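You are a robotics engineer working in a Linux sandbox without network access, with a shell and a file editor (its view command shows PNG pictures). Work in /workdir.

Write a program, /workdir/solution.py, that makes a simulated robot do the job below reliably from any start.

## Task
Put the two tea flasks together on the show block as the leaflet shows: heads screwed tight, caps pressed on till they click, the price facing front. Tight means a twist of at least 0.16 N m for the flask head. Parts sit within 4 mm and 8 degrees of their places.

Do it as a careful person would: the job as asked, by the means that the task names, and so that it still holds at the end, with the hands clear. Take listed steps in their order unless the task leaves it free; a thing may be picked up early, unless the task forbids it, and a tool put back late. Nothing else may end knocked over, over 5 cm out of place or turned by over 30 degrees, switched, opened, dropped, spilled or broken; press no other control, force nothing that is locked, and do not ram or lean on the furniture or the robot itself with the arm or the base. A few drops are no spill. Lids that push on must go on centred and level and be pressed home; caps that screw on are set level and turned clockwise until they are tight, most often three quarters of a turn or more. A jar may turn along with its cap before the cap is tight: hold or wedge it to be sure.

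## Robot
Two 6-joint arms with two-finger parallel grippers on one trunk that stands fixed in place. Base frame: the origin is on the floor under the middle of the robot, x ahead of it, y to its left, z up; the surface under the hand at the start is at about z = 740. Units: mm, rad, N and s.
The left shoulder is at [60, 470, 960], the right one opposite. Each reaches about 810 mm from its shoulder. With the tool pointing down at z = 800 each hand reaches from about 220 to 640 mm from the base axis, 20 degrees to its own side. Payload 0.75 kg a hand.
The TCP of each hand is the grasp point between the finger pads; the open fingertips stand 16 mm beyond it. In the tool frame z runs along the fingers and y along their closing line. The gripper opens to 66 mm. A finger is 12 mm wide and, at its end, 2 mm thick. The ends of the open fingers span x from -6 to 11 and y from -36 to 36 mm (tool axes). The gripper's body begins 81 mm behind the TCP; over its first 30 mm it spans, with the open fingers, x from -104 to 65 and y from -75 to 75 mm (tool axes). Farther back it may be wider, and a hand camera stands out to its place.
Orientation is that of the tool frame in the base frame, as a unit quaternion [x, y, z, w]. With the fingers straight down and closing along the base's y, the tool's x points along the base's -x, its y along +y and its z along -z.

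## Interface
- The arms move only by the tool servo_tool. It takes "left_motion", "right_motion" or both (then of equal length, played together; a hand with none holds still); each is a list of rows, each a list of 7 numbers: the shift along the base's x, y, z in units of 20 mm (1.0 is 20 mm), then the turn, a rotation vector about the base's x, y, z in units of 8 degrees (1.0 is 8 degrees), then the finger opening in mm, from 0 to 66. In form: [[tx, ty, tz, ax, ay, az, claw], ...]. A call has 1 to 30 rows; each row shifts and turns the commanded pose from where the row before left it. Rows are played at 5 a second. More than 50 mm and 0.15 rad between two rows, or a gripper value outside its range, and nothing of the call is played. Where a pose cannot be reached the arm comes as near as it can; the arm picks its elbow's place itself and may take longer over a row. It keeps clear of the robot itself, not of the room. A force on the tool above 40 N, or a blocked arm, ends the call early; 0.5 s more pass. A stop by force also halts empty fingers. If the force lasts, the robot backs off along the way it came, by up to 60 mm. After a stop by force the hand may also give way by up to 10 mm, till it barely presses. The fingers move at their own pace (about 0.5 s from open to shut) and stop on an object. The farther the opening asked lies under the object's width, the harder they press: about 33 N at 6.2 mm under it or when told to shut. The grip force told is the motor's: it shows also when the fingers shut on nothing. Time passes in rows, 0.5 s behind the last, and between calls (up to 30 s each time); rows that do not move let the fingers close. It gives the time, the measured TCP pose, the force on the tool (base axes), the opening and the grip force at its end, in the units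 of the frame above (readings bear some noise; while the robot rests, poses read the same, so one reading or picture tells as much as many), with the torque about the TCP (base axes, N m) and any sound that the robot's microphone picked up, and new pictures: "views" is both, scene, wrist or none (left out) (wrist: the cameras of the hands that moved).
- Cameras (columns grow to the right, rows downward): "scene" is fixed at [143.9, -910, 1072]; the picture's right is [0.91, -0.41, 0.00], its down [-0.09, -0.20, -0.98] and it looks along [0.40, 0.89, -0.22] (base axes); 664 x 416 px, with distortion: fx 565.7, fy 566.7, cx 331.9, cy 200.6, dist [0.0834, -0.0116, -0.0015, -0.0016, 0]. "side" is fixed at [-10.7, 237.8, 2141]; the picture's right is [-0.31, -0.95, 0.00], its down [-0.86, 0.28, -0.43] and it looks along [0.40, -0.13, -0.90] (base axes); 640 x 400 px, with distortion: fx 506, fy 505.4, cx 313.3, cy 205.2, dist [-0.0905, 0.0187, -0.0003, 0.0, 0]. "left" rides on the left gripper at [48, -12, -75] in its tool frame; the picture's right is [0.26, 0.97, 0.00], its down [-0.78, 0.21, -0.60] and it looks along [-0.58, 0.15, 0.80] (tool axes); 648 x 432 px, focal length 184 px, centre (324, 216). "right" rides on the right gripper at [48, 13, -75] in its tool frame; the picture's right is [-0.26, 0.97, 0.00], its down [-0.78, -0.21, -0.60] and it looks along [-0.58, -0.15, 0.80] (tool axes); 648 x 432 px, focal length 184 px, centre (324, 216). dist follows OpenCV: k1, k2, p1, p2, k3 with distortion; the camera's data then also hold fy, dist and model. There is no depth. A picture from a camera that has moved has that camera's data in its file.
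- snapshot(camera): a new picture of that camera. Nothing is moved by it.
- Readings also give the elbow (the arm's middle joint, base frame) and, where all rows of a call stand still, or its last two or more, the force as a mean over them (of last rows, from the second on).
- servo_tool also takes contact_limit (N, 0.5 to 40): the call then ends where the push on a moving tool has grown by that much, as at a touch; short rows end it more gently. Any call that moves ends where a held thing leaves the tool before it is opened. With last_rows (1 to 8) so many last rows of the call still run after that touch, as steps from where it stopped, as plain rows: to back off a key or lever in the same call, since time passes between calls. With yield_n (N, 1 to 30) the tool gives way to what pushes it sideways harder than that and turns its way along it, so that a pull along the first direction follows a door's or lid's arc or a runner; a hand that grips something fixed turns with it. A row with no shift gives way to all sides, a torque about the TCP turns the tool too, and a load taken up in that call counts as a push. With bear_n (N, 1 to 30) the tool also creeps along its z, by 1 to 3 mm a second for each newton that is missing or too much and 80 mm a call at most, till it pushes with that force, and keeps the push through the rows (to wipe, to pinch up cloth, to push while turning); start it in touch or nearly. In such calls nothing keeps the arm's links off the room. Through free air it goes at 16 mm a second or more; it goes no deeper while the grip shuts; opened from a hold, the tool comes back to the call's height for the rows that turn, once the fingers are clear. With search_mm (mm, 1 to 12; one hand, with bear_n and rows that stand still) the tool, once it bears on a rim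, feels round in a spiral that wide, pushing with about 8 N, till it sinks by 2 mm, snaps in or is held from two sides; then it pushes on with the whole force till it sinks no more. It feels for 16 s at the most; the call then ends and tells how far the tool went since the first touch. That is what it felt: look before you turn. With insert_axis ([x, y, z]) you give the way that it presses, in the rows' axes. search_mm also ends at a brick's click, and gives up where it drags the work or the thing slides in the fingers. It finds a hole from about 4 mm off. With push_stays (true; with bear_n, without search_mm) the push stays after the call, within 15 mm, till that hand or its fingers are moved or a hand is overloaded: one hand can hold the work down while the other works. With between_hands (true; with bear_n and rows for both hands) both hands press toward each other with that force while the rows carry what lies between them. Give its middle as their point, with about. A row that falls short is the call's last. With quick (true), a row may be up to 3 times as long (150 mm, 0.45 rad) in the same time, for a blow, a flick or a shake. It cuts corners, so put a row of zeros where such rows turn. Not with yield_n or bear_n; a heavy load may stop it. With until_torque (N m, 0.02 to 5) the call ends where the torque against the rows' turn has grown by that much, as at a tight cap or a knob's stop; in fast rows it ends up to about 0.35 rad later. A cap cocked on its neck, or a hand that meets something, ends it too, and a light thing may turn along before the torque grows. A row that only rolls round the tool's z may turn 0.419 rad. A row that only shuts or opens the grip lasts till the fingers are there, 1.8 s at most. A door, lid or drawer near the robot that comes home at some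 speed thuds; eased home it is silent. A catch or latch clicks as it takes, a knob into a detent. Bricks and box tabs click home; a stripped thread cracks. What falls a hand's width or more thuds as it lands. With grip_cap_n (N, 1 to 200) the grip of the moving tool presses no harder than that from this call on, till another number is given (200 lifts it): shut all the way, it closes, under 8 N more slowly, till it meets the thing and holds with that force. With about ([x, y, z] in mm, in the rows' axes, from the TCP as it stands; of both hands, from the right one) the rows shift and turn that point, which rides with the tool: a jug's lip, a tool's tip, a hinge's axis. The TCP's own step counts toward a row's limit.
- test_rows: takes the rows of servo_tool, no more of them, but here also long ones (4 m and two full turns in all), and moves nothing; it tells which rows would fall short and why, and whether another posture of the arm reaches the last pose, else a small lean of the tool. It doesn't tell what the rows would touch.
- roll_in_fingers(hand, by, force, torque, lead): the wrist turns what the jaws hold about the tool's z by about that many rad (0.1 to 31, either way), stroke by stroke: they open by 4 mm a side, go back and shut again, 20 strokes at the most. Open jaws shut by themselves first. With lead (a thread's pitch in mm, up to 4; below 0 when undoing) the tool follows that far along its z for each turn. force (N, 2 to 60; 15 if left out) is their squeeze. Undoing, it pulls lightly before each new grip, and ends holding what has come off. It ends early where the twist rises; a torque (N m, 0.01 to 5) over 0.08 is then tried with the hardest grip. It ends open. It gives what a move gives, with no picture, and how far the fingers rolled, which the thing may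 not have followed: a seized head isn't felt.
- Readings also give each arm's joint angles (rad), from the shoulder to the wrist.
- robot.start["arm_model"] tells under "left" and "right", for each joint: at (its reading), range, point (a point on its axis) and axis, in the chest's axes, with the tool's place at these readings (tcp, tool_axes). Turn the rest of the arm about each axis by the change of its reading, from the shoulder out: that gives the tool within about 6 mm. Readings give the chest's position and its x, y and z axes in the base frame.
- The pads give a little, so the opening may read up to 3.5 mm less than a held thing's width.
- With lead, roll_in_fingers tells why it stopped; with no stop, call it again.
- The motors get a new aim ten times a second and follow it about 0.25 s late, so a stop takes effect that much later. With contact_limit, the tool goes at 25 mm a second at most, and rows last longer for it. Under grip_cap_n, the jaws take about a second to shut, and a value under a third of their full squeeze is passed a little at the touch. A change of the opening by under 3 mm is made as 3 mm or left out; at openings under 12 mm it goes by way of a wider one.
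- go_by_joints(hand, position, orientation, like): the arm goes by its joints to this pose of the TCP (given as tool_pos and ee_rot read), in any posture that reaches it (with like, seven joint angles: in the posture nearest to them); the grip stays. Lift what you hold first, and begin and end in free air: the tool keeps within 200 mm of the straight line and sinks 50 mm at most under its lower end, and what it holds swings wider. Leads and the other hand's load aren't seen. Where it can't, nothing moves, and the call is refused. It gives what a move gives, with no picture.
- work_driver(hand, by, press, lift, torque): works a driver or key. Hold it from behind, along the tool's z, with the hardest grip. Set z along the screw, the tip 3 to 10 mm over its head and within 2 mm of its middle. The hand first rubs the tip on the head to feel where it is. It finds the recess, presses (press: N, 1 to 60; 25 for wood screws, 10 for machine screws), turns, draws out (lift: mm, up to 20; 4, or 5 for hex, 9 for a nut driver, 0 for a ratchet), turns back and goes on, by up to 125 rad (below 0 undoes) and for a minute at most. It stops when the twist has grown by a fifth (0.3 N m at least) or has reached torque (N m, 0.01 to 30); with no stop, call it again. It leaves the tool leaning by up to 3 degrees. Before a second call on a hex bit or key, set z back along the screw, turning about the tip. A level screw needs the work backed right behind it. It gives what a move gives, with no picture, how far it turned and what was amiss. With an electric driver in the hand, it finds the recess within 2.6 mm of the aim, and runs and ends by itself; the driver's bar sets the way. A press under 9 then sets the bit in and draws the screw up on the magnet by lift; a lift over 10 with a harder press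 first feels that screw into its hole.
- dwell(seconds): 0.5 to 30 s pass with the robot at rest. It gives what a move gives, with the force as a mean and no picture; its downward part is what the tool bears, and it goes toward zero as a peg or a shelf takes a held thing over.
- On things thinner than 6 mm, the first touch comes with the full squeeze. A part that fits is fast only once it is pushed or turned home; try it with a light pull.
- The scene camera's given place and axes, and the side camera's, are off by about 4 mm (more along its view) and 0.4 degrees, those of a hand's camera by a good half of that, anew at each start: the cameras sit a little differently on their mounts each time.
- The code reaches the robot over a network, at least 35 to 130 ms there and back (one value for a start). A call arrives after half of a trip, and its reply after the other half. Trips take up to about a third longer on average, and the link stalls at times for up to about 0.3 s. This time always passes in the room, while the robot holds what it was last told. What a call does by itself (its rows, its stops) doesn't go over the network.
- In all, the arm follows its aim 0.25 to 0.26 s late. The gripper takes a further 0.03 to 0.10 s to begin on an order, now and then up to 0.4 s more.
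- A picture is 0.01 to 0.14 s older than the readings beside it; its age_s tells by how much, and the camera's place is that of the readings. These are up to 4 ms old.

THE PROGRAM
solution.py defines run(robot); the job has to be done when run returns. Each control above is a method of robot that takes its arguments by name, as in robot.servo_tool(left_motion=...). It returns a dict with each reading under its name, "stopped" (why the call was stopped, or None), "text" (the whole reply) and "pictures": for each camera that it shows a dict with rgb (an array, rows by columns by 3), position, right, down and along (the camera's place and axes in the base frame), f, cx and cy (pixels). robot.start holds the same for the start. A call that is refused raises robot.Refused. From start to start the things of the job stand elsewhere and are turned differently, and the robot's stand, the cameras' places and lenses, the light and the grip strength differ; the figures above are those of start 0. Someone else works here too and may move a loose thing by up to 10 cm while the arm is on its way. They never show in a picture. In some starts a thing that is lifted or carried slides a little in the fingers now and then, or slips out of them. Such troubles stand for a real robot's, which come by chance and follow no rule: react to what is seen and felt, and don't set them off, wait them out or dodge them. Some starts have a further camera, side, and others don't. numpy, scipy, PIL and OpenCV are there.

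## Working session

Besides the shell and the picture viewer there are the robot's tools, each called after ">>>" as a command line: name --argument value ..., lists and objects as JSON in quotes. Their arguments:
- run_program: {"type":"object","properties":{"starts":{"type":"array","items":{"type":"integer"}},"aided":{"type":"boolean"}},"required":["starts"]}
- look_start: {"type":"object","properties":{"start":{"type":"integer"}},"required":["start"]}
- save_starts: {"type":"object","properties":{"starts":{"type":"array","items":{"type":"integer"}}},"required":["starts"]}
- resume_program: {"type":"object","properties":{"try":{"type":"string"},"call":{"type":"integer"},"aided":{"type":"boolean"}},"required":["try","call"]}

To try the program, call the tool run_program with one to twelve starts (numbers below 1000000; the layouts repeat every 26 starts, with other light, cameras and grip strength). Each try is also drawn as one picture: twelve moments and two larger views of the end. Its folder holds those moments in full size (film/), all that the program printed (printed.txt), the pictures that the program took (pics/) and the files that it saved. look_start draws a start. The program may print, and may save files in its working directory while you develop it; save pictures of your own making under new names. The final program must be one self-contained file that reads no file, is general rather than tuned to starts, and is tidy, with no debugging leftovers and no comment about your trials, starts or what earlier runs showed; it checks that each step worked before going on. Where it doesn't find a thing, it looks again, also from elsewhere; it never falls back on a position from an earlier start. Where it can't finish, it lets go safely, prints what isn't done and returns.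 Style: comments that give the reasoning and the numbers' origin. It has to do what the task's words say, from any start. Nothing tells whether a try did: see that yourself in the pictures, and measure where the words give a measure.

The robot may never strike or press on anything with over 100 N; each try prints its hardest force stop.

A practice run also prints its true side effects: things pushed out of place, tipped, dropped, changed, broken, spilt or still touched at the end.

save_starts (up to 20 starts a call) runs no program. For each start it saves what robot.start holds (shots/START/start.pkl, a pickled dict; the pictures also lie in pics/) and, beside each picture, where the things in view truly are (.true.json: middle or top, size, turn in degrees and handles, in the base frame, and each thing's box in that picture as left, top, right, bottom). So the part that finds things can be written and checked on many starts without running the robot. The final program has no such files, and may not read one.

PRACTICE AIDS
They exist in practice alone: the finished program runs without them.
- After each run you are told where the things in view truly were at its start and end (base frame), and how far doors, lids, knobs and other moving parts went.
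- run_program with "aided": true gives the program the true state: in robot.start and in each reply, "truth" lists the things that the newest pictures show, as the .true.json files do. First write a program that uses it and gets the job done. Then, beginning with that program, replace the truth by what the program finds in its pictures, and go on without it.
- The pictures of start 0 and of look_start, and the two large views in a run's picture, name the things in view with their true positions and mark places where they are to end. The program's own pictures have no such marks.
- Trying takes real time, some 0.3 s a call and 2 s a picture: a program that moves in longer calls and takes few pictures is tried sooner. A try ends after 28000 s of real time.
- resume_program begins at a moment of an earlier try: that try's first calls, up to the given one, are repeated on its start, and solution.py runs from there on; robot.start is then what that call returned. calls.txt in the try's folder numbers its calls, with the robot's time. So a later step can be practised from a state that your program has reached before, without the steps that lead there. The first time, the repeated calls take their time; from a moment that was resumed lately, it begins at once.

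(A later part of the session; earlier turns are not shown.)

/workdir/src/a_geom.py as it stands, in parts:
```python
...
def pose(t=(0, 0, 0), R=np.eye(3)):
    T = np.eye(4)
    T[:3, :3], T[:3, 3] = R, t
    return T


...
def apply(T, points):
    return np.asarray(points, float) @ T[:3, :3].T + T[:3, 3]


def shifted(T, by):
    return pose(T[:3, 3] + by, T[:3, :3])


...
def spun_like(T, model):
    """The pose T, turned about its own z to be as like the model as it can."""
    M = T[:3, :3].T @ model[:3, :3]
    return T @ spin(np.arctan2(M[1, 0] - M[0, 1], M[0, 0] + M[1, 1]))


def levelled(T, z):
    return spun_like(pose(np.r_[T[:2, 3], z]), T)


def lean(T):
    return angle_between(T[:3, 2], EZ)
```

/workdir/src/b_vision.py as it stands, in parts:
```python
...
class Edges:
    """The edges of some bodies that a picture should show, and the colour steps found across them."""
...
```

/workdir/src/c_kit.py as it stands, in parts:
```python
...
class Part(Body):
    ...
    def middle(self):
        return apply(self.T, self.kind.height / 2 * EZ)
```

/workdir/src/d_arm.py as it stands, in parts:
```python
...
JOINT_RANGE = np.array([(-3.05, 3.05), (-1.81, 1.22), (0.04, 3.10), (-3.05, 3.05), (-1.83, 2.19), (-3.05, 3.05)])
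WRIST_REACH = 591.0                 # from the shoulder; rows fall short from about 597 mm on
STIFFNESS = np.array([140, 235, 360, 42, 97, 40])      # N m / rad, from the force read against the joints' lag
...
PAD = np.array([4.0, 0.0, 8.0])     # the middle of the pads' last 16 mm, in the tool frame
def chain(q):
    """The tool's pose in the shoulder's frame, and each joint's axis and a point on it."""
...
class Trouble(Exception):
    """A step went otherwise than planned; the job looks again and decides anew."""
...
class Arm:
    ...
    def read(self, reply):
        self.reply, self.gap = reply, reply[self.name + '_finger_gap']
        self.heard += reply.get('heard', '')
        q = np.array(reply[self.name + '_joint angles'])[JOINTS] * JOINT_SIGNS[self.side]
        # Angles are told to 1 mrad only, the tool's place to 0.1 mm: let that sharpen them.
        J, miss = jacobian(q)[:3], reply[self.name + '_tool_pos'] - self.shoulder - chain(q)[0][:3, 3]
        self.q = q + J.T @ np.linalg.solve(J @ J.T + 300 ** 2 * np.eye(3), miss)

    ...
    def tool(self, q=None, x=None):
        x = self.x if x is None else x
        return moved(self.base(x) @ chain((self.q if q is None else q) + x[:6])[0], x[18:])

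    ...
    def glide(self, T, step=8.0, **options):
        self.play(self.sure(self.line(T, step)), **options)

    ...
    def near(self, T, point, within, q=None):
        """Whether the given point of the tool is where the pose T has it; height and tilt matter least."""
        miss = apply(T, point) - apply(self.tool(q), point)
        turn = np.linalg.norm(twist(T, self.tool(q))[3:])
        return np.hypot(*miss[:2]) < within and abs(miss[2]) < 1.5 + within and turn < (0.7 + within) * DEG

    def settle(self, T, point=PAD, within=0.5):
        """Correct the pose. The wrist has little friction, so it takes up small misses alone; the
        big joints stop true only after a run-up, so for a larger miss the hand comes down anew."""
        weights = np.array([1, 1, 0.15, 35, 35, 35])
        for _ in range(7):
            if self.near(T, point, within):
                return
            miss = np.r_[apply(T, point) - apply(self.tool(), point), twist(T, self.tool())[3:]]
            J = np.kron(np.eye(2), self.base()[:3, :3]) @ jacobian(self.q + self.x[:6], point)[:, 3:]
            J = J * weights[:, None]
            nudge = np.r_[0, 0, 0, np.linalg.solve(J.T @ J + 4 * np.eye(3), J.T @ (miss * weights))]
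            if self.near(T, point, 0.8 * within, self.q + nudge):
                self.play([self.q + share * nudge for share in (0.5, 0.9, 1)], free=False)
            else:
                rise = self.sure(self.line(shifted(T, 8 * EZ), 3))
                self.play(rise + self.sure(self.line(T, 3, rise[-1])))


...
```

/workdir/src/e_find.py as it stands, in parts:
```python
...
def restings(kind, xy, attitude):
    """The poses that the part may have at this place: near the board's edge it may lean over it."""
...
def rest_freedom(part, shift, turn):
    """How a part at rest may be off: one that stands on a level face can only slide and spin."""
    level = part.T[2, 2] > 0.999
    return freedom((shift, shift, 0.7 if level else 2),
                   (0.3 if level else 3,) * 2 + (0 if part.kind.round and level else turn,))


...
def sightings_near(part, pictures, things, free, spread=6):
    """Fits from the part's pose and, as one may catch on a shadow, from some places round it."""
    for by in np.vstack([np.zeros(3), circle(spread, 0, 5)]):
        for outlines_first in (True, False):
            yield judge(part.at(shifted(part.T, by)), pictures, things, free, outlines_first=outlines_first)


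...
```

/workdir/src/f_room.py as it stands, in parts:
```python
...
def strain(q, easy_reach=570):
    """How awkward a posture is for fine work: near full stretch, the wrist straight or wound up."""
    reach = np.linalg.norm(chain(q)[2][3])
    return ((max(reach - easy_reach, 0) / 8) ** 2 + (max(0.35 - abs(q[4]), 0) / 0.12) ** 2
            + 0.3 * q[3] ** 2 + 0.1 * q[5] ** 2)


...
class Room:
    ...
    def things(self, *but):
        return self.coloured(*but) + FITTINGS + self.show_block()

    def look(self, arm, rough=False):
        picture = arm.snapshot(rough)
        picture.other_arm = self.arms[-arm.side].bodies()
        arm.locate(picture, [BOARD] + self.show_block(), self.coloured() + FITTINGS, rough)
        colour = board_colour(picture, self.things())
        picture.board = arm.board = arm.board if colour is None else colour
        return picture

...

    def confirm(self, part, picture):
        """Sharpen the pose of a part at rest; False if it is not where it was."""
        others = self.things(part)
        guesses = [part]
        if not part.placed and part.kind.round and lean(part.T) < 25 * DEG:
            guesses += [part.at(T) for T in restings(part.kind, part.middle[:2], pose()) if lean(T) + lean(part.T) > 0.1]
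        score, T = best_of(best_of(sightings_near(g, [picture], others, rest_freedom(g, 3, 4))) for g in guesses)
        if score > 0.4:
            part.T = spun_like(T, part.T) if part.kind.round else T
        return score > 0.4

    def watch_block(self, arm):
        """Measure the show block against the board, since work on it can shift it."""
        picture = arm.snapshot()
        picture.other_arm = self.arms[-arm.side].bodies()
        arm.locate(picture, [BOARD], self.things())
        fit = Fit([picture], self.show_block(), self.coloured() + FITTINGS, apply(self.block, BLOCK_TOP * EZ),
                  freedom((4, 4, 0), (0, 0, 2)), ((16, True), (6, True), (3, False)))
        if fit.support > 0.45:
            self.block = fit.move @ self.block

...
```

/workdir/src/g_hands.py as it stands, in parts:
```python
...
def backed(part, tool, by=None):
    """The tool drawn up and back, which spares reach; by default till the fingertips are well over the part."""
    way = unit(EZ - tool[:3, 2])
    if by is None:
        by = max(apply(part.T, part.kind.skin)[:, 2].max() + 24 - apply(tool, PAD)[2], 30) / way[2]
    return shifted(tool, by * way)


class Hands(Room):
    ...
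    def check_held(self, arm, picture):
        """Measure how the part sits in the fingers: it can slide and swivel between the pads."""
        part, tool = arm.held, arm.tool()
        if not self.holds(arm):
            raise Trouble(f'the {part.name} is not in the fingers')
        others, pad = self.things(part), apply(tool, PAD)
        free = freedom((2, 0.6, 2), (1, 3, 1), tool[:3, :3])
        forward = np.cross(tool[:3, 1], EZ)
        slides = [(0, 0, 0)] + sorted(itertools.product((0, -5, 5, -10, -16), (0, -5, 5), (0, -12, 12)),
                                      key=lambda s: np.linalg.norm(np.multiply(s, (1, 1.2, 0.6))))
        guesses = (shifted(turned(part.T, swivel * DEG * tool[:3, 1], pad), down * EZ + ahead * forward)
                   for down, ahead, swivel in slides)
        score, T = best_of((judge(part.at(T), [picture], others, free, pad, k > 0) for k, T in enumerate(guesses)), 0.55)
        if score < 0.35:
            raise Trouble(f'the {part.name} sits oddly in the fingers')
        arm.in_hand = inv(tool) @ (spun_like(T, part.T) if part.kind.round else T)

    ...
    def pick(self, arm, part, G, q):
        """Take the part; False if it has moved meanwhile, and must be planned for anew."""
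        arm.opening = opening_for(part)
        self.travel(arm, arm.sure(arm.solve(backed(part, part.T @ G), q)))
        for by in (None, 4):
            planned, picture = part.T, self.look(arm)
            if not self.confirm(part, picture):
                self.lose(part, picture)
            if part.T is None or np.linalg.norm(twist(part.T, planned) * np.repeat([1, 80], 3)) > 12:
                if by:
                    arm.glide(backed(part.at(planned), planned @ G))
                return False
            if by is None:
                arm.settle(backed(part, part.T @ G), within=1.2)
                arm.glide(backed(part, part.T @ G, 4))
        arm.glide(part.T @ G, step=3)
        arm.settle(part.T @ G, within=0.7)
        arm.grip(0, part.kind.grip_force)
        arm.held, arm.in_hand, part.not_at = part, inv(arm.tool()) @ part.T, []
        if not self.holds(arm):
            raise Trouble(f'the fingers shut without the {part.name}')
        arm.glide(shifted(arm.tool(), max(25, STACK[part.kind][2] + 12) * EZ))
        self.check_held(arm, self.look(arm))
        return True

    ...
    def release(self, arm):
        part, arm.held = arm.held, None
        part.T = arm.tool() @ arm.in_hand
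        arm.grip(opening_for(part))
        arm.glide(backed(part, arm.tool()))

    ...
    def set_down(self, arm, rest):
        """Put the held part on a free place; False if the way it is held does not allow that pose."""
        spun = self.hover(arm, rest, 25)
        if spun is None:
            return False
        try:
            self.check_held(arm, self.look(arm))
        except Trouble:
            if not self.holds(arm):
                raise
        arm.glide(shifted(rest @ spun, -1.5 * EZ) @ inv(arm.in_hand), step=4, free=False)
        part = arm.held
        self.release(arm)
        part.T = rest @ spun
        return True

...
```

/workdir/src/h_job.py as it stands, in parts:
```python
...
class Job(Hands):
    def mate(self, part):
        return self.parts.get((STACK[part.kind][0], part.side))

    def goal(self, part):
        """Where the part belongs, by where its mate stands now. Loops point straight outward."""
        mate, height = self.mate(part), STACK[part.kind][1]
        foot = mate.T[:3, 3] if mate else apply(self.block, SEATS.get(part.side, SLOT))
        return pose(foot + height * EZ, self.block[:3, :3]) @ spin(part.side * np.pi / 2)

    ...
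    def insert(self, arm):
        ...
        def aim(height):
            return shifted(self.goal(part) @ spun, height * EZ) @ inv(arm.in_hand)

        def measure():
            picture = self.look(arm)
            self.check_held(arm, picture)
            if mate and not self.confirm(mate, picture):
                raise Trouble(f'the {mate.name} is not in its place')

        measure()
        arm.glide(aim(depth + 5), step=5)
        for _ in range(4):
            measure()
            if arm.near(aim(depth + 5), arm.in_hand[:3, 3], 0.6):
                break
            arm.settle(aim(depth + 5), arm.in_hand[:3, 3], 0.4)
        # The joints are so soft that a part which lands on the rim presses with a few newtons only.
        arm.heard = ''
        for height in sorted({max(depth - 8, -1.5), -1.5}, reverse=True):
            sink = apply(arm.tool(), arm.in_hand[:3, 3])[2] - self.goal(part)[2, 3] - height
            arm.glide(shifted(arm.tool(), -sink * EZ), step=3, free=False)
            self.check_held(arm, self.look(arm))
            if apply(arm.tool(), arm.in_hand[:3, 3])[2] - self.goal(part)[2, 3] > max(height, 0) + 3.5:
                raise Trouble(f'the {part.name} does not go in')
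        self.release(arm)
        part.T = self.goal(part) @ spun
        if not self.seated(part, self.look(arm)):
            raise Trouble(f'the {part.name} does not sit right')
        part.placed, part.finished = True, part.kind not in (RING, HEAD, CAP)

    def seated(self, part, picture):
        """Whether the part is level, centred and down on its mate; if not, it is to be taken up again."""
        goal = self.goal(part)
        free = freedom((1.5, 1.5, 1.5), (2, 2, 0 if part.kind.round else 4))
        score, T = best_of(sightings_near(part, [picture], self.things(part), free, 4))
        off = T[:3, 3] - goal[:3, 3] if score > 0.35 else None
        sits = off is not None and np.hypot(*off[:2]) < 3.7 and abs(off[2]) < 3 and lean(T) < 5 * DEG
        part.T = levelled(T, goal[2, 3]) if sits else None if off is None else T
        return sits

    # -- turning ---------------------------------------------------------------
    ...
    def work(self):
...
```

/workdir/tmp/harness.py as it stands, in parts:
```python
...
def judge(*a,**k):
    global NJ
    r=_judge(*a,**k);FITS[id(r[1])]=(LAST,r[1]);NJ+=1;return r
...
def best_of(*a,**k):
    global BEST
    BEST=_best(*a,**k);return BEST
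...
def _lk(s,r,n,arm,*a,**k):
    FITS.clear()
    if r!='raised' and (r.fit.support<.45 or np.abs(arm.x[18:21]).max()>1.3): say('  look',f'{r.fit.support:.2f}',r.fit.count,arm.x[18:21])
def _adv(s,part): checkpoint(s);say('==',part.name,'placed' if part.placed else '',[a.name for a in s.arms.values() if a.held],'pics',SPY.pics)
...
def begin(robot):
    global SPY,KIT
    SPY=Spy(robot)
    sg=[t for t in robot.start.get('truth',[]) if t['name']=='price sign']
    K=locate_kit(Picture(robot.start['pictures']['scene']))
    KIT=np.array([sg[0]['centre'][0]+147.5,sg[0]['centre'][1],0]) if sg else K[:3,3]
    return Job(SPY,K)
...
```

```bash
cd /workdir && cat runs/024_start26/dev.txt
```

```text
[2 7s] q [-661.   640.2 1358.9  101.   359.5 -127. ]
[3 8s] [0 0 0 0 0 0] moved [-1.8  0.6 -1.1  4.   0.4 -6. ] lag [ -2.3  -6.2 -15.9   2.5  -8.3  -0.8]
[4 8s] [0 0 0 0 0 0] moved [-0.1  0.6 -1.6 -0.   0.2  0. ] lag [ -2.1  -6.7 -14.3   2.5  -8.5  -0.8]
[5 10s] [0. 0. 0. 4. 0. 0.] moved [-0.1  0.   0.1 -0.  -1.9  0. ] lag [ -2.1  -6.8 -14.5   6.5  -6.5  -0.8]
[6 10s] [0. 0. 0. 4. 0. 0.] moved [ 0.1  0.4 -2.5  0.  -0.2 11. ] lag [ -2.1  -7.2 -11.9  10.5  -6.3 -11.8]
[7 12s] [0. 0. 0. 4. 0. 0.] moved [-0.   0.3 -0.8 -0.   0.1  0. ] lag [ -2.1  -7.4 -11.2  14.5  -6.4 -11.8]
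[8 12s] [0. 0. 0. 4. 0. 0.] moved [ -0.7   0.1  -0.3  20.9  -0.2 -18. ] lag [ -1.4  -7.5 -10.9  -2.4  -6.2   6.2]
[9 14s] [0. 0. 0. 4. 0. 0.] moved [-0.  -0.  -0.2  0.  -0.1  7. ] lag [ -1.4  -7.5 -10.7   1.6  -6.1  -0.8]
[10 14s] [0. 0. 0. 0. 0. 0.] moved [-0.5  0.7 -1.4  0.2  0.3  0. ] lag [-0.9 -8.2 -9.3  1.4 -6.4 -0.8]
[11 15s] [-0. -0. -0. -4. -0. -0.] moved [-0.  -0.  -0.2 -2.  -0.1  0. ] lag [-0.8 -8.2 -9.1 -0.6 -6.3 -0.8]
[12 16s] [-0. -0. -0. -4. -0. -0.] moved [ 0.3  0.7 -0.5 -2.  -0.1  0. ] lag [-1.1 -8.9 -8.7 -2.6 -6.3 -0.8]
[13 17s] [-0. -0. -0. -4. -0. -0.] moved [ -0.4   0.3  -0.2 -21.   -0.2  13. ] lag [ -0.7  -9.2  -8.5  14.4  -6.1 -13.8]
[14 18s] [-0. -0. -0. -4. -0. -0.] moved [-0.1  0.6 -1.2 -0.   0.4  0. ] lag [ -0.6  -9.8  -7.3  10.5  -6.5 -13.8]
[15 19s] [-0. -0. -0. -4. -0. -0.] moved [ 0.1  0.2 -0.1  0.  -0.1  0. ] lag [ -0.7 -10.   -7.2   6.4  -6.4 -13.8]
[16 20s] [-0. -0. -0. -4. -0. -0.] moved [  0.2  -0.3  -0.   12.    2.  -21. ] lag [-0.9 -9.7 -7.2 -9.6 -8.4  7.2]
[17 21s] [0. 0. 0. 0. 0. 0.] moved [-0.1  0.  -0.1 -0.  -0.   0. ] lag [-0.8 -9.7 -7.2 -9.6 -8.4  7.2]
[18 22s] [0. 0. 0. 4. 0. 0.] moved [-0.1  1.3 -1.7 -0.   0.2  0. ] lag [ -0.7 -11.   -5.4  -5.6  -8.6   7.2]
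[19 24s] [0. 0. 0. 4. 0. 0.] moved [-0.3  0.3 -0.4 -0.  -4.3  8. ] lag [ -0.4 -11.3  -5.1  -1.5  -4.4  -0.8]
[20 24s] [0. 0. 0. 0. 4. 0.] moved [ 0.1  0.1  0.  -5.   0.   2. ] lag [ -0.4 -11.4  -5.1   3.5  -0.4  -2.8]
[21 26s] [0. 0. 0. 0. 4. 0.] moved [ 0.1 -0.4  1.1  0.  -0.5  0. ] lag [ -0.5 -11.   -6.2   3.4   4.1  -2.8]
[22 26s] [0. 0. 0. 0. 4. 0.] moved [-0.2 -0.   0.6  2.   9.3  0. ] lag [ -0.4 -11.   -6.8   1.5  -1.3  -2.8]
[23 28s] [0. 0. 0. 0. 4. 0.] moved [-0.1  0.2  0.1  2.   0.1 -2. ] lag [ -0.3 -11.1  -6.9  -0.5   2.7  -0.8]
[24 28s] [0. 0. 0. 0. 4. 0.] moved [  0.4   0.2  -0.3 -11.    6.8   9. ] lag [ -0.7 -11.4  -6.6  10.4  -0.1  -9.8]
[25 30s] [0. 0. 0. 0. 0. 0.] moved [ 0.   0.6 -1.5  5.   2.2 -2. ] lag [ -0.7 -12.   -5.1   5.4  -2.3  -7.8]
[26 30s] [-0. -0. -0. -0. -4. -0.] moved [-0.4  0.8  0.2  2.  -3.7 -1. ] lag [ -0.4 -12.8  -5.3   3.5  -2.6  -6.8]
[27 32s] [-0. -0. -0. -0. -4. -0.] moved [ 0.   0.2  0.1 -0.  -2.   0. ] lag [ -0.4 -13.   -5.3   3.5  -4.6  -6.8]
[28 32s] [-0. -0. -0. -0. -4. -0.] moved [ 0.   0.3 -0.4  0.  -3.3 -2. ] lag [ -0.4 -13.3  -4.9   3.5  -5.3  -4.8]
[29 34s] [-0. -0. -0. -0. -4. -0.] moved [ 0.   0.2  0.4 -0.  -1.8  2. ] lag [ -0.5 -13.5  -5.4   3.5  -7.5  -6.8]
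[30 34s] [-0. -0. -0. -0. -4. -0.] moved [-0.1  0.1  0.1 -0.  -1.9 -2. ] lag [ -0.4 -13.6  -5.5   3.5  -9.6  -4.8]
[31 35s] [-0. -0. -0. -0. -4. -0.] moved [  0.2   0.1  -0.1   7.  -14.1  -5. ] lag [ -0.6 -13.8  -5.4  -3.5   0.5   0.2]
[32 36s] [0. 0. 0. 0. 0. 0.] moved [-0.  -0.4  1.3 -5.  -0.3  1. ] lag [ -0.6 -13.3  -6.7   1.4   0.8  -0.8]
[33 37s] [0. 0. 0. 0. 4. 0.] moved [-0.   0.2  0.1 -0.   0.   0. ] lag [ -0.6 -13.5  -6.7   1.4   4.8  -0.8]
[34 38s] [0. 0. 0. 0. 4. 0.] moved [-0.2 -0.2  0.2 -2.  16.1  2. ] lag [ -0.4 -13.4  -6.9   3.5  -7.3  -2.8]
[35 39s] [0. 0. 0. 0. 0. 4.] moved [-0.   0.9 -1.6 -0.   0.2  0. ] lag [ -0.4 -14.2  -5.3   3.5  -7.5   1.2]
[36 40s] [0. 0. 0. 0. 0. 4.] moved [ 0.1  0.1 -0.1  0.  -0.1 11. ] lag [ -0.5 -14.3  -5.2   3.5  -7.5  -5.8]
[37 41s] [0. 0. 0. 0. 0. 4.] moved [-0.   0.1  0.  -0.   0.   0. ] lag [ -0.5 -14.4  -5.3   3.5  -7.5  -1.8]
[38 42s] [0. 0. 0. 0. 0. 4.] moved [ 0.1  0.  -0.1 -2.  -0.   3. ] lag [ -0.5 -14.4  -5.2   5.5  -7.4  -0.8]
[39 43s] [0. 0. 0. 0. 0. 4.] moved [-0.   0.1  0.  -0.   0.  11. ] lag [ -0.5 -14.5  -5.2   5.5  -7.4  -7.8]
[40 44s] [0. 0. 0. 0. 0. 0.] moved [-0.   0.1  0.  -0.   0.   0. ] lag [ -0.5 -14.6  -5.2   5.5  -7.4  -7.8]
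[41 45s] [-0. -0. -0. -0. -0. -4.] moved [-0.   0.1  0.  -0.   0.   0. ] lag [ -0.5 -14.7  -5.3   5.5  -7.4 -11.8]
[42 46s] [-0. -0. -0. -0. -0. -4.] moved [  0.2   0.4   0.5  21.   -1.8 -28. ] lag [ -0.7 -15.1  -5.8 -15.5  -5.7  12.2]
[43 47s] [-0. -0. -0. -0. -0. -4.] moved [ -0.3  -0.3   1.5 -10.   -8.2   1. ] lag [ -0.4 -14.8  -7.3  -5.5   2.6   7.2]
[44 48s] [-0. -0. -0. -0. -0. -4.] moved [ 0.  -0.4  1.4 -2.  -0.3  0. ] lag [ -0.4 -14.4  -8.6  -3.5   2.9   3.2]
[45 49s] [-0. -0. -0. -0. -0. -4.] moved [ 0.2  0.3  0.2 -7.   1.1  4. ] lag [ -0.6 -14.6  -8.8   3.4   1.8  -4.8]
[46 50s] [-0. -0. -0. -0. -0. -4.] moved [0.1 0.1 0.1 0.  0.1 0. ] lag [ -0.7 -14.7  -8.9   3.4   1.7  -8.8]
[47 51s] [0. 0. 0. 0. 0. 0.] moved [-0.  -0.  -0.4  0.   1.8  0. ] lag [ -0.7 -14.7  -8.6   3.4  -0.1  -8.8]
[48 52s] [0. 0. 0. 0. 0. 4.] moved [-0.1  0.1  0.1 -0.   0.1  0. ] lag [ -0.6 -14.7  -8.7   3.4  -0.1  -4.8]
[49 53s] [0. 0. 0. 0. 0. 4.] moved [0. 0. 0. 0. 0. 0.] lag [ -0.6 -14.7  -8.7   3.4  -0.1  -0.8]
[50 54s] [0. 0. 4. 0. 0. 0.] moved [ 0.1  0.2  0.1  0.   0.1 -2. ] lag [ -0.7 -14.9  -4.8   3.4  -0.2   1.2]
[51 55s] [0. 0. 4. 0. 0. 0.] moved [-0.2  1.3 -0.  11.   0.1 -5. ] lag [ -0.5 -16.2  -0.8  -7.5  -0.2   6.2]
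[52 56s] [0. 0. 4. 0. 0. 0.] moved [ 0.1 -0.6  6.8  5.  -2.  -5. ] lag [ -0.6 -15.5  -3.6 -12.6   1.7  11.2]
[53 57s] [0. 0. 4. 0. 0. 0.] moved [ -0.2   0.5   0.4 -14.    7.2   8. ] lag [ -0.4 -16.1  -0.1   1.5  -5.4   3.2]
[54 58s] [0. 0. 4. 0. 0. 0.] moved [ 0.1 -0.   4.3  0.  -1.4  0. ] lag [ -0.5 -16.1  -0.4   1.4  -4.    3.2]
[55 59s] [0. 0. 0. 0. 0. 0.] moved [-0.1  0.3  0.4 -0.   0.2  0. ] lag [ -0.5 -16.4  -0.8   1.5  -4.2   3.2]
[56 60s] [-0. -0. -4. -0. -0. -0.] moved [ 0.1 -0.   0.1  0.   0.   0. ] lag [ -0.6 -16.3  -4.8   1.4  -4.3   3.2]
[57 61s] [-0. -0. -4. -0. -0. -0.] moved [ -0.3  -0.1   0.5 -12.    0.3  21. ] lag [ -0.2 -16.2  -9.3  13.5  -4.5 -17.8]
[58 62s] [-0. -0. -4. -0. -0. -0.] moved [ 0.4 -0.1 -0.2 -5.  -2.1  4. ] lag [ -0.7 -16.1 -13.1  18.4  -2.4 -21.8]
[59 63s] [-0. -0. -4. -0. -0. -0.] moved [ -0.1   0.3  -3.4  22.    2.7 -26. ] lag [ -0.6 -16.5 -13.7  -3.6  -5.1   4.2]
[60 64s] [-0. -0. -4. -0. -0. -0.] moved [-0.1  0.3 -5.2 -0.   0.4  0. ] lag [ -0.5 -16.7 -12.5  -3.5  -5.6   4.2]
[61 65s] [-0. -0. -4. -0. -0. -0.] moved [  0.3   0.3  -2.8 -16.    0.1  21. ] lag [ -0.8 -17.  -13.7  12.4  -5.6 -16.8]
[62 66s] [0. 0. 0. 0. 0. 0.] moved [ 0.  -0.2 -0.5  0.  -0.3  0. ] lag [ -0.9 -16.8 -13.1  12.4  -5.4 -16.8]
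[63 67s] [0. 0. 4. 0. 0. 0.] moved [-0.  -0.3 -0.5  0.  -1.2  0. ] lag [ -0.8 -16.5  -8.7  12.4  -4.1 -16.8]
[64 68s] [0. 0. 4. 0. 0. 0.] moved [ 0.4  0.1  2.   5.8 -9.1 -7. ] lag [ -1.2 -16.6  -6.6   6.6   4.9  -9.8]
[64 68s] DONE  | 
```

```bash
cd /workdir && python3 - <<'EOF'
def sub(f,old,new,n=1):
    s=open(f).read(); assert s.count(old)>=1,(f,old); open(f,'w').write(s.replace(old,new))
def between(f,a,b,new):
    s=open(f).read(); i=s.index(a); j=s.index(b,i) if b else len(s); open(f,'w').write(s[:i]+new+s[j:])
D,F,G,H,E='src/d_arm.py','src/f_room.py','src/g_hands.py','src/h_job.py','src/e_find.py'
sub(D,"WRIST_REACH = 591.0                 # from the shoulder; rows fall short from about 597 mm on",
      "WRIST_REACH = 596.0                 # from the shoulder; rows fall short from about 597 mm on")
sub(D,"return np.hypot(*miss[:2]) < within and abs(miss[2]) < 1.5 + within and turn < (0.7 + within) * DEG",
      "return np.hypot(*miss[:2]) < within and abs(miss[2]) < 2 + within and turn < (0.7 + within) * DEG")
sub(D,"def settle(self, T, point=PAD, within=0.5):","def settle(self, T, point=PAD, within=0.8):")
sub(D,'''big joints stop true only after a run-up, so for a larger miss the hand comes down anew."""''',
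      '''big joints stop true only after a run-up, so for a larger miss the hand comes down anew.
        The wrist follows its command to half a degree only, which is why this can take a few goes."""''')
sub(D,"for _ in range(7):\n            if self.near","for _ in range(6):\n            if self.near")
sub(F,'''    return ((max(reach - easy_reach, 0) / 8) ** 2 + (max(0.35 - abs(q[4]), 0) / 0.12) ** 2
            + 0.3 * q[3] ** 2 + 0.1 * q[5] ** 2)''','''    return ((max(reach - easy_reach, 0) / 8) ** 2 + (max(0.35 - abs(q[4]), 0) / 0.12) ** 2
            + 0.3 * q[3] ** 2 + 0.1 * q[5] ** 2 + 100 * (reach > WRIST_REACH - 4))''')
between(F,"    def confirm(self, part, picture):","    def watch_block",'''    def confirm(self, part, picture):
        """Sharpen the pose of a part at rest; False if it is not where it was."""
        others, guesses = self.things(part), [part]
        if part.placed and len(Edges(picture, [part], others, 1).points) < 40:
            return True                         # too little of it is in sight to tell
        if not part.placed and part.kind.round and lean(part.T) < 25 * DEG:
            guesses += [part.at(T) for T in restings(part.kind, part.middle[:2], pose()) if lean(T) + lean(part.T) > 0.1]
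        # A part in its place has little play, so there the nearest fair fit is the right one.
        doubt, enough = (1.2, 0.45) if part.placed else (3, 0.62)
        score, T = best_of((best_of(sightings_near(guess, [picture], others, rest_freedom(guess, doubt, 4), 2 * doubt),
                                    enough) for guess in guesses), enough)
        if score > 0.35:
            part.T = spun_like(T, part.T) if part.kind.round else T
        return score > 0.35

''')
sub(G,'''        score, T = best_of((judge(part.at(T), [picture], others, free, pad, k > 0) for k, T in enumerate(guesses)), 0.55)
''','''        sightings = (judge(part.at(T), [picture], others, free, pad, outlines_first)
                     for T in guesses for outlines_first in (False, True))
        score, T = best_of([best_of(itertools.islice(sightings, 6), 0.68)], 0)
        if score < 0.55:
            score, T = best_of(itertools.chain([(score, T)], sightings), 0.55)
''')
sub(G,"best_of([best_of(itertools.islice(sightings, 6), 0.68)], 0)","best_of(itertools.islice(sightings, 6), 0.68)")
sub(G,"arm.settle(backed(part, part.T @ G), within=1.2)","arm.settle(backed(part, part.T @ G), within=1.5)")
sub(G,"arm.settle(part.T @ G, within=0.7)","arm.settle(part.T @ G, within=1)")
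between(H,"        def measure():","        self.release(arm)\n        part.T = self.goal(part) @ spun",'''        def measure():
            picture = self.look(arm)
            self.check_held(arm, picture)
            if mate and not self.confirm(mate, picture):
                mate.T, mate.placed, mate.finished = None, False, False
                raise Trouble(f'the {mate.name} is not in its place')

        def left_to_go():
            return apply(arm.tool(), arm.in_hand[:3, 3])[2] - self.goal(part)[2, 3]

        measure()
        arm.glide(aim(depth + 6), step=5)
        for _ in range(3):
            measure()
            if arm.near(aim(depth + 6), arm.in_hand[:3, 3], 0.9):
                break
            arm.settle(aim(depth + 6), arm.in_hand[:3, 3], 0.7)
        # The joints are so soft that a part which lands on the rim presses with a few newtons only.
        for height in sorted({max(depth - 8, -1.5), -1.5}, reverse=True):
            for _ in range(2):
                arm.glide(shifted(arm.tool(), (height - left_to_go()) * EZ), step=3, free=False)
                self.check_held(arm, self.look(arm))
                if left_to_go() < max(height, 0) + 3:
                    break
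            else:
                raise Trouble(f'the {part.name} does not go in')
''')
sub(H,'''        if not self.seated(part, self.look(arm)):
            raise Trouble(f'the {part.name} does not sit right')
        part.placed, part.finished = True, part.kind not in (RING, HEAD, CAP)
''','''        if not self.seated(part, self.look(arm)):
            raise Trouble(f'the {part.name} does not sit right')
''')
sub(H,'''        part.T = levelled(T, goal[2, 3]) if sits else None if off is None else T
        return sits''','''        part.T = levelled(T, goal[2, 3]) if sits else None if off is None else T
        part.placed, part.finished = sits, sits and part.kind not in (RING, HEAD, CAP)
        return sits''')
EOF
cat > solution.py <<'EOF'
exec(open('/workdir/tmp/harness.py').read())
@guarded
def run(robot):
    begin(robot).work()
EOF
sed -i 's/r.fit.support<.45/r.support<.5/; s/say(.  look.,f.{r.fit.support:.2f}.,r.fit.count,/say("  look",f"{r.support:.2f}",/' tmp/harness.py; grep -n '"  look"' tmp/harness.py; python3 -c "
exec(open('/workdir/tmp/dev.py').read())"; timeout 500 python3 tmp/t23.py 41 34
```

```text
79:    if r!='raised' and (r.support<.5 or np.abs(arm.x[18:21]).max()>1.3): say("  look",f"{r.support:.2f}",arm.x[18:21])
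41 64s left boot NO bo40 fl75 fl35 ri55@-130 ri50@50 st60 st70 he55 [80,0,42] [80,0,26] he40 [80,0,60] [80,0,26] ca55 ca50 si40
34 23s bo45 bo40 fl75 fl25 ri40@0 ri25@0 left strainer NO st70 he50 [80,0,60] [80,0,26] he30 [40,0,60] [35,0,26] ca50 ca45 si25
```

>>> run_program --starts '[26,27]' --aided true

```text
start 26: the program ran to its end; ended at 499 s after 280 calls; force stops 0; side effects: none; picture: runs/025_start26/film.png
truly, at the start (base frame, mm): flask boot middle [404.0, 378.0, 761.0], turned -73.0 degrees; tea flask middle [648.0, 217.0, 813.0], turned 51.0 degrees; tea strainer middle [561.0, 357.0, 773.0], turned 26.0 degrees; carry ring middle [484.0, 175.0, 759.0], turned 0.0 degrees; flask boot middle [323.0, -113.0, 753.0], turned 39.0 degrees; tea flask middle [634.0, -217.0, 813.0], turned 39.0 degrees; tea strainer middle [709.0, -303.0, 773.0], turned -123.0 degrees; carry ring middle [484.0, -175.0, 759.0], turned 0.0 degrees; price sign middle [428.0, 0.0, 772.0], turned -90.0 degrees; flask head middle [649.0, 393.0, 766.0], turned -23.0 degrees; spout cap middle [473.0, 370.0, 757.0], turned -90.0 degrees; flask head middle [659.0, -396.0, 766.0], turned 137.0 degrees; spout cap middle [473.0, -370.0, 757.0], turned -90.0 degrees; blue kit board middle [553.0, 0.0, 750.0], turned -90.0 degrees; show block middle [576.0, 0.0, 760.0], turned -90.0 degrees
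truly, at the end (base frame, mm): flask boot middle [591.0, 60.0, 773.0], turned -104.0 degrees; tea flask middle [591.0, 61.0, 829.0], turned 31.0 degrees; tea strainer middle [591.0, 60.0, 877.0], turned 13.0 degrees; carry ring middle [591.0, 72.0, 879.0], turned 91.0 degrees; flask boot middle [591.0, -60.0, 773.0], turned 27.0 degrees; tea flask middle [591.0, -61.0, 829.0], turned 50.0 degrees; tea strainer middle [519.0, -481.0, 765.0], turned -134.0 degrees; carry ring middle [591.0, -72.0, 879.0], turned -90.0 degrees; price sign middle [428.0, 0.0, 772.0], turned -90.0 degrees; flask head middle [649.0, 393.0, 766.0], turned -23.0 degrees; spout cap middle [473.0, 370.0, 757.0], turned -90.0 degrees; flask head middle [659.0, -396.0, 766.0], turned 137.0 degrees; spout cap middle [473.0, -370.0, 757.0], turned -90.0 degrees; grey tub middle [418.0, -675.0, 760.0], turned -90.0 degrees; security tag middle [248.0, -690.0, 750.0], turned -110.0 degrees; blue kit board middle [553.0, 0.0, 750.0], turned -90.0 degrees
[199] Trying again: the left strainer does not go in.
[217] Trying again: the left strainer does not go in.
[230] Trying again: the left strainer does not go in.
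[264] Trying again: the right flask is not in its place.
[276] Trying again: the right flask cannot be taken where it lies.
[280] Trying again: the right flask cannot be taken where it lies.
[280] Trying again: the right flask cannot be taken where it lies.
[280] Trying again: the right flask cannot be taken where it lies.
[280] Trying again: the right flask cannot be taken where it lies.
[280] Trying again: the right flask cannot be taken where it lies.
[280] Trying again: the right flask cannot be taken where it lies.
[280] Trying again: the right flask cannot be taken where it lies.
[280] Trying again: the right flask cannot be taken where it lies.
[280] Trying again: the right flask cannot be taken where it lies.
[280] Trying again: the right flask cannot be taken where it lies.
[280] Trying again: the right flask cannot be taken where it lies.
[280] Trying again: the right flask cannot be taken where it lies.
[280] Trying again: the right flask cannot be taken where it lies.
[280] Trying again: the right flask cannot be taken where it lies.
[280] Trying again: the right flask cannot be taken where it lies.
[280] Trying again: the right flask cannot be taken where it lies.
[280] Trying again: the right flask cannot be taken where it lies.
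[280] Trying again: the right flask cannot be taken where it lies.
[280] Trying again: the right flask cannot be taken where it lies.
[280] Trying again: the right flask cannot be taken where it lies.
[280] Trying again: the right flask cannot be taken where it lies.
[280] Trying again: the right flask cannot be taken where it lies.
Traceback (most recent call last):
  File "<string>", line 105, in run
  File "solution.py", line 4, in run
    begin(robot).work()
    ~~~~~~~~~~~~~~~~~^^
  File "/workdir/src/h_job.py", line 308, in work
    raise Trouble(f'the {part.name} failed again and again')
<run_path>.Trouble: the right flask failed again and again

start 27: the program ran to its end; ended at 898 s after 441 calls; force stops 0; side effects: none; picture: runs/025_start27/film.png
truly, at the start (base frame, mm): flask boot middle [403.0, 238.0, 761.0], turned 90.0 degrees; tea flask middle [663.0, 138.0, 813.0], turned 148.0 degrees; tea strainer middle [700.0, 233.0, 773.0], turned 120.0 degrees; carry ring middle [484.0, 125.0, 759.0], turned 0.0 degrees; flask boot middle [379.0, -249.0, 760.0], turned -120.0 degrees; tea flask middle [628.0, -233.0, 813.0], turned -37.0 degrees; tea strainer middle [531.0, -413.0, 773.0], turned -101.0 degrees; carry ring middle [484.0, -225.0, 759.0], turned 0.0 degrees; price sign middle [428.0, -50.0, 772.0], turned -90.0 degrees; flask head middle [643.0, 330.0, 766.0], turned -90.0 degrees; spout cap middle [473.0, 320.0, 757.0], turned -90.0 degrees; flask head middle [643.0, -430.0, 766.0], turned -90.0 degrees; spout cap middle [473.0, -420.0, 757.0], turned -90.0 degrees; blue kit board middle [553.0, -50.0, 750.0], turned -90.0 degrees; show block middle [576.0, -50.0, 760.0], turned -90.0 degrees
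truly, at the end (base frame, mm): flask boot middle [592.0, 9.0, 773.0], turned 82.0 degrees; tea flask middle [592.0, 9.0, 829.0], turned 140.0 degrees; tea strainer middle [700.0, 233.0, 773.0], turned 120.0 degrees; carry ring middle [601.0, 14.0, 879.0], turned 28.0 degrees; flask boot middle [591.0, -109.0, 773.0], turned -102.0 degrees; tea flask middle [590.0, -109.0, 829.0], turned -27.0 degrees; tea strainer middle [531.0, -413.0, 773.0], turned -101.0 degrees; carry ring middle [484.0, -225.0, 759.0], turned 0.0 degrees; price sign middle [428.0, -50.0, 772.0], turned -90.0 degrees; flask head middle [643.0, 330.0, 766.0], turned -90.0 degrees; spout cap middle [473.0, 320.0, 757.0], turned -90.0 degrees; flask head middle [643.0, -430.0, 766.0], turned -90.0 degrees; spout cap middle [473.0, -420.0, 757.0], turned -90.0 degrees; show block middle [576.0, -50.0, 760.0], turned -90.0 degrees; blue kit board middle [553.0, -50.0, 750.0], turned -90.0 degrees; flask leaflet middle [833.0, -50.0, 873.0], turned -90.0 degrees
[153] Trying again: the left arm cannot go that way.
[168] Trying again: the left arm cannot go that way.
[180] Trying again: the left arm cannot go that way.
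[191] Trying again: the left arm cannot go that way.
[203] Trying again: the left arm cannot go that way.
[218] Trying again: the left arm cannot go that way.
[229] Trying again: the left arm cannot go that way.
[243] Trying again: the left arm cannot go that way.
[260] Trying again: the left arm cannot go that way.
[273] Trying again: the left arm cannot go that way.
[284] Trying again: the left arm cannot go that way.
[301] Trying again: the left arm cannot go that way.
[315] Trying again: the left arm cannot go that way.
[326] Trying again: the left arm cannot go that way.
[339] Trying again: the left arm cannot go that way.
[350] Trying again: the left arm cannot go that way.
[361] Trying again: the left arm cannot go that way.
[372] Trying again: the left arm cannot go that way.
[383] Trying again: the left arm cannot go that way.
[394] Trying again: the left arm cannot go that way.
[408] Trying again: the left arm cannot go that way.
[419] Trying again: the left arm cannot go that way.
[430] Trying again: the left arm cannot go that way.
[441] Trying again: the left arm cannot go that way.
Traceback (most recent call last):
  File "<string>", line 105, in run
  File "solution.py", line 4, in run
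    begin(robot).work()
    ~~~~~~~~~~~~~~~~~^^
  File "/workdir/src/h_job.py", line 308, in work
    raise Trouble(f'the {part.name} failed again and again')
<run_path>.Trouble: the left carry ring failed again and again
```

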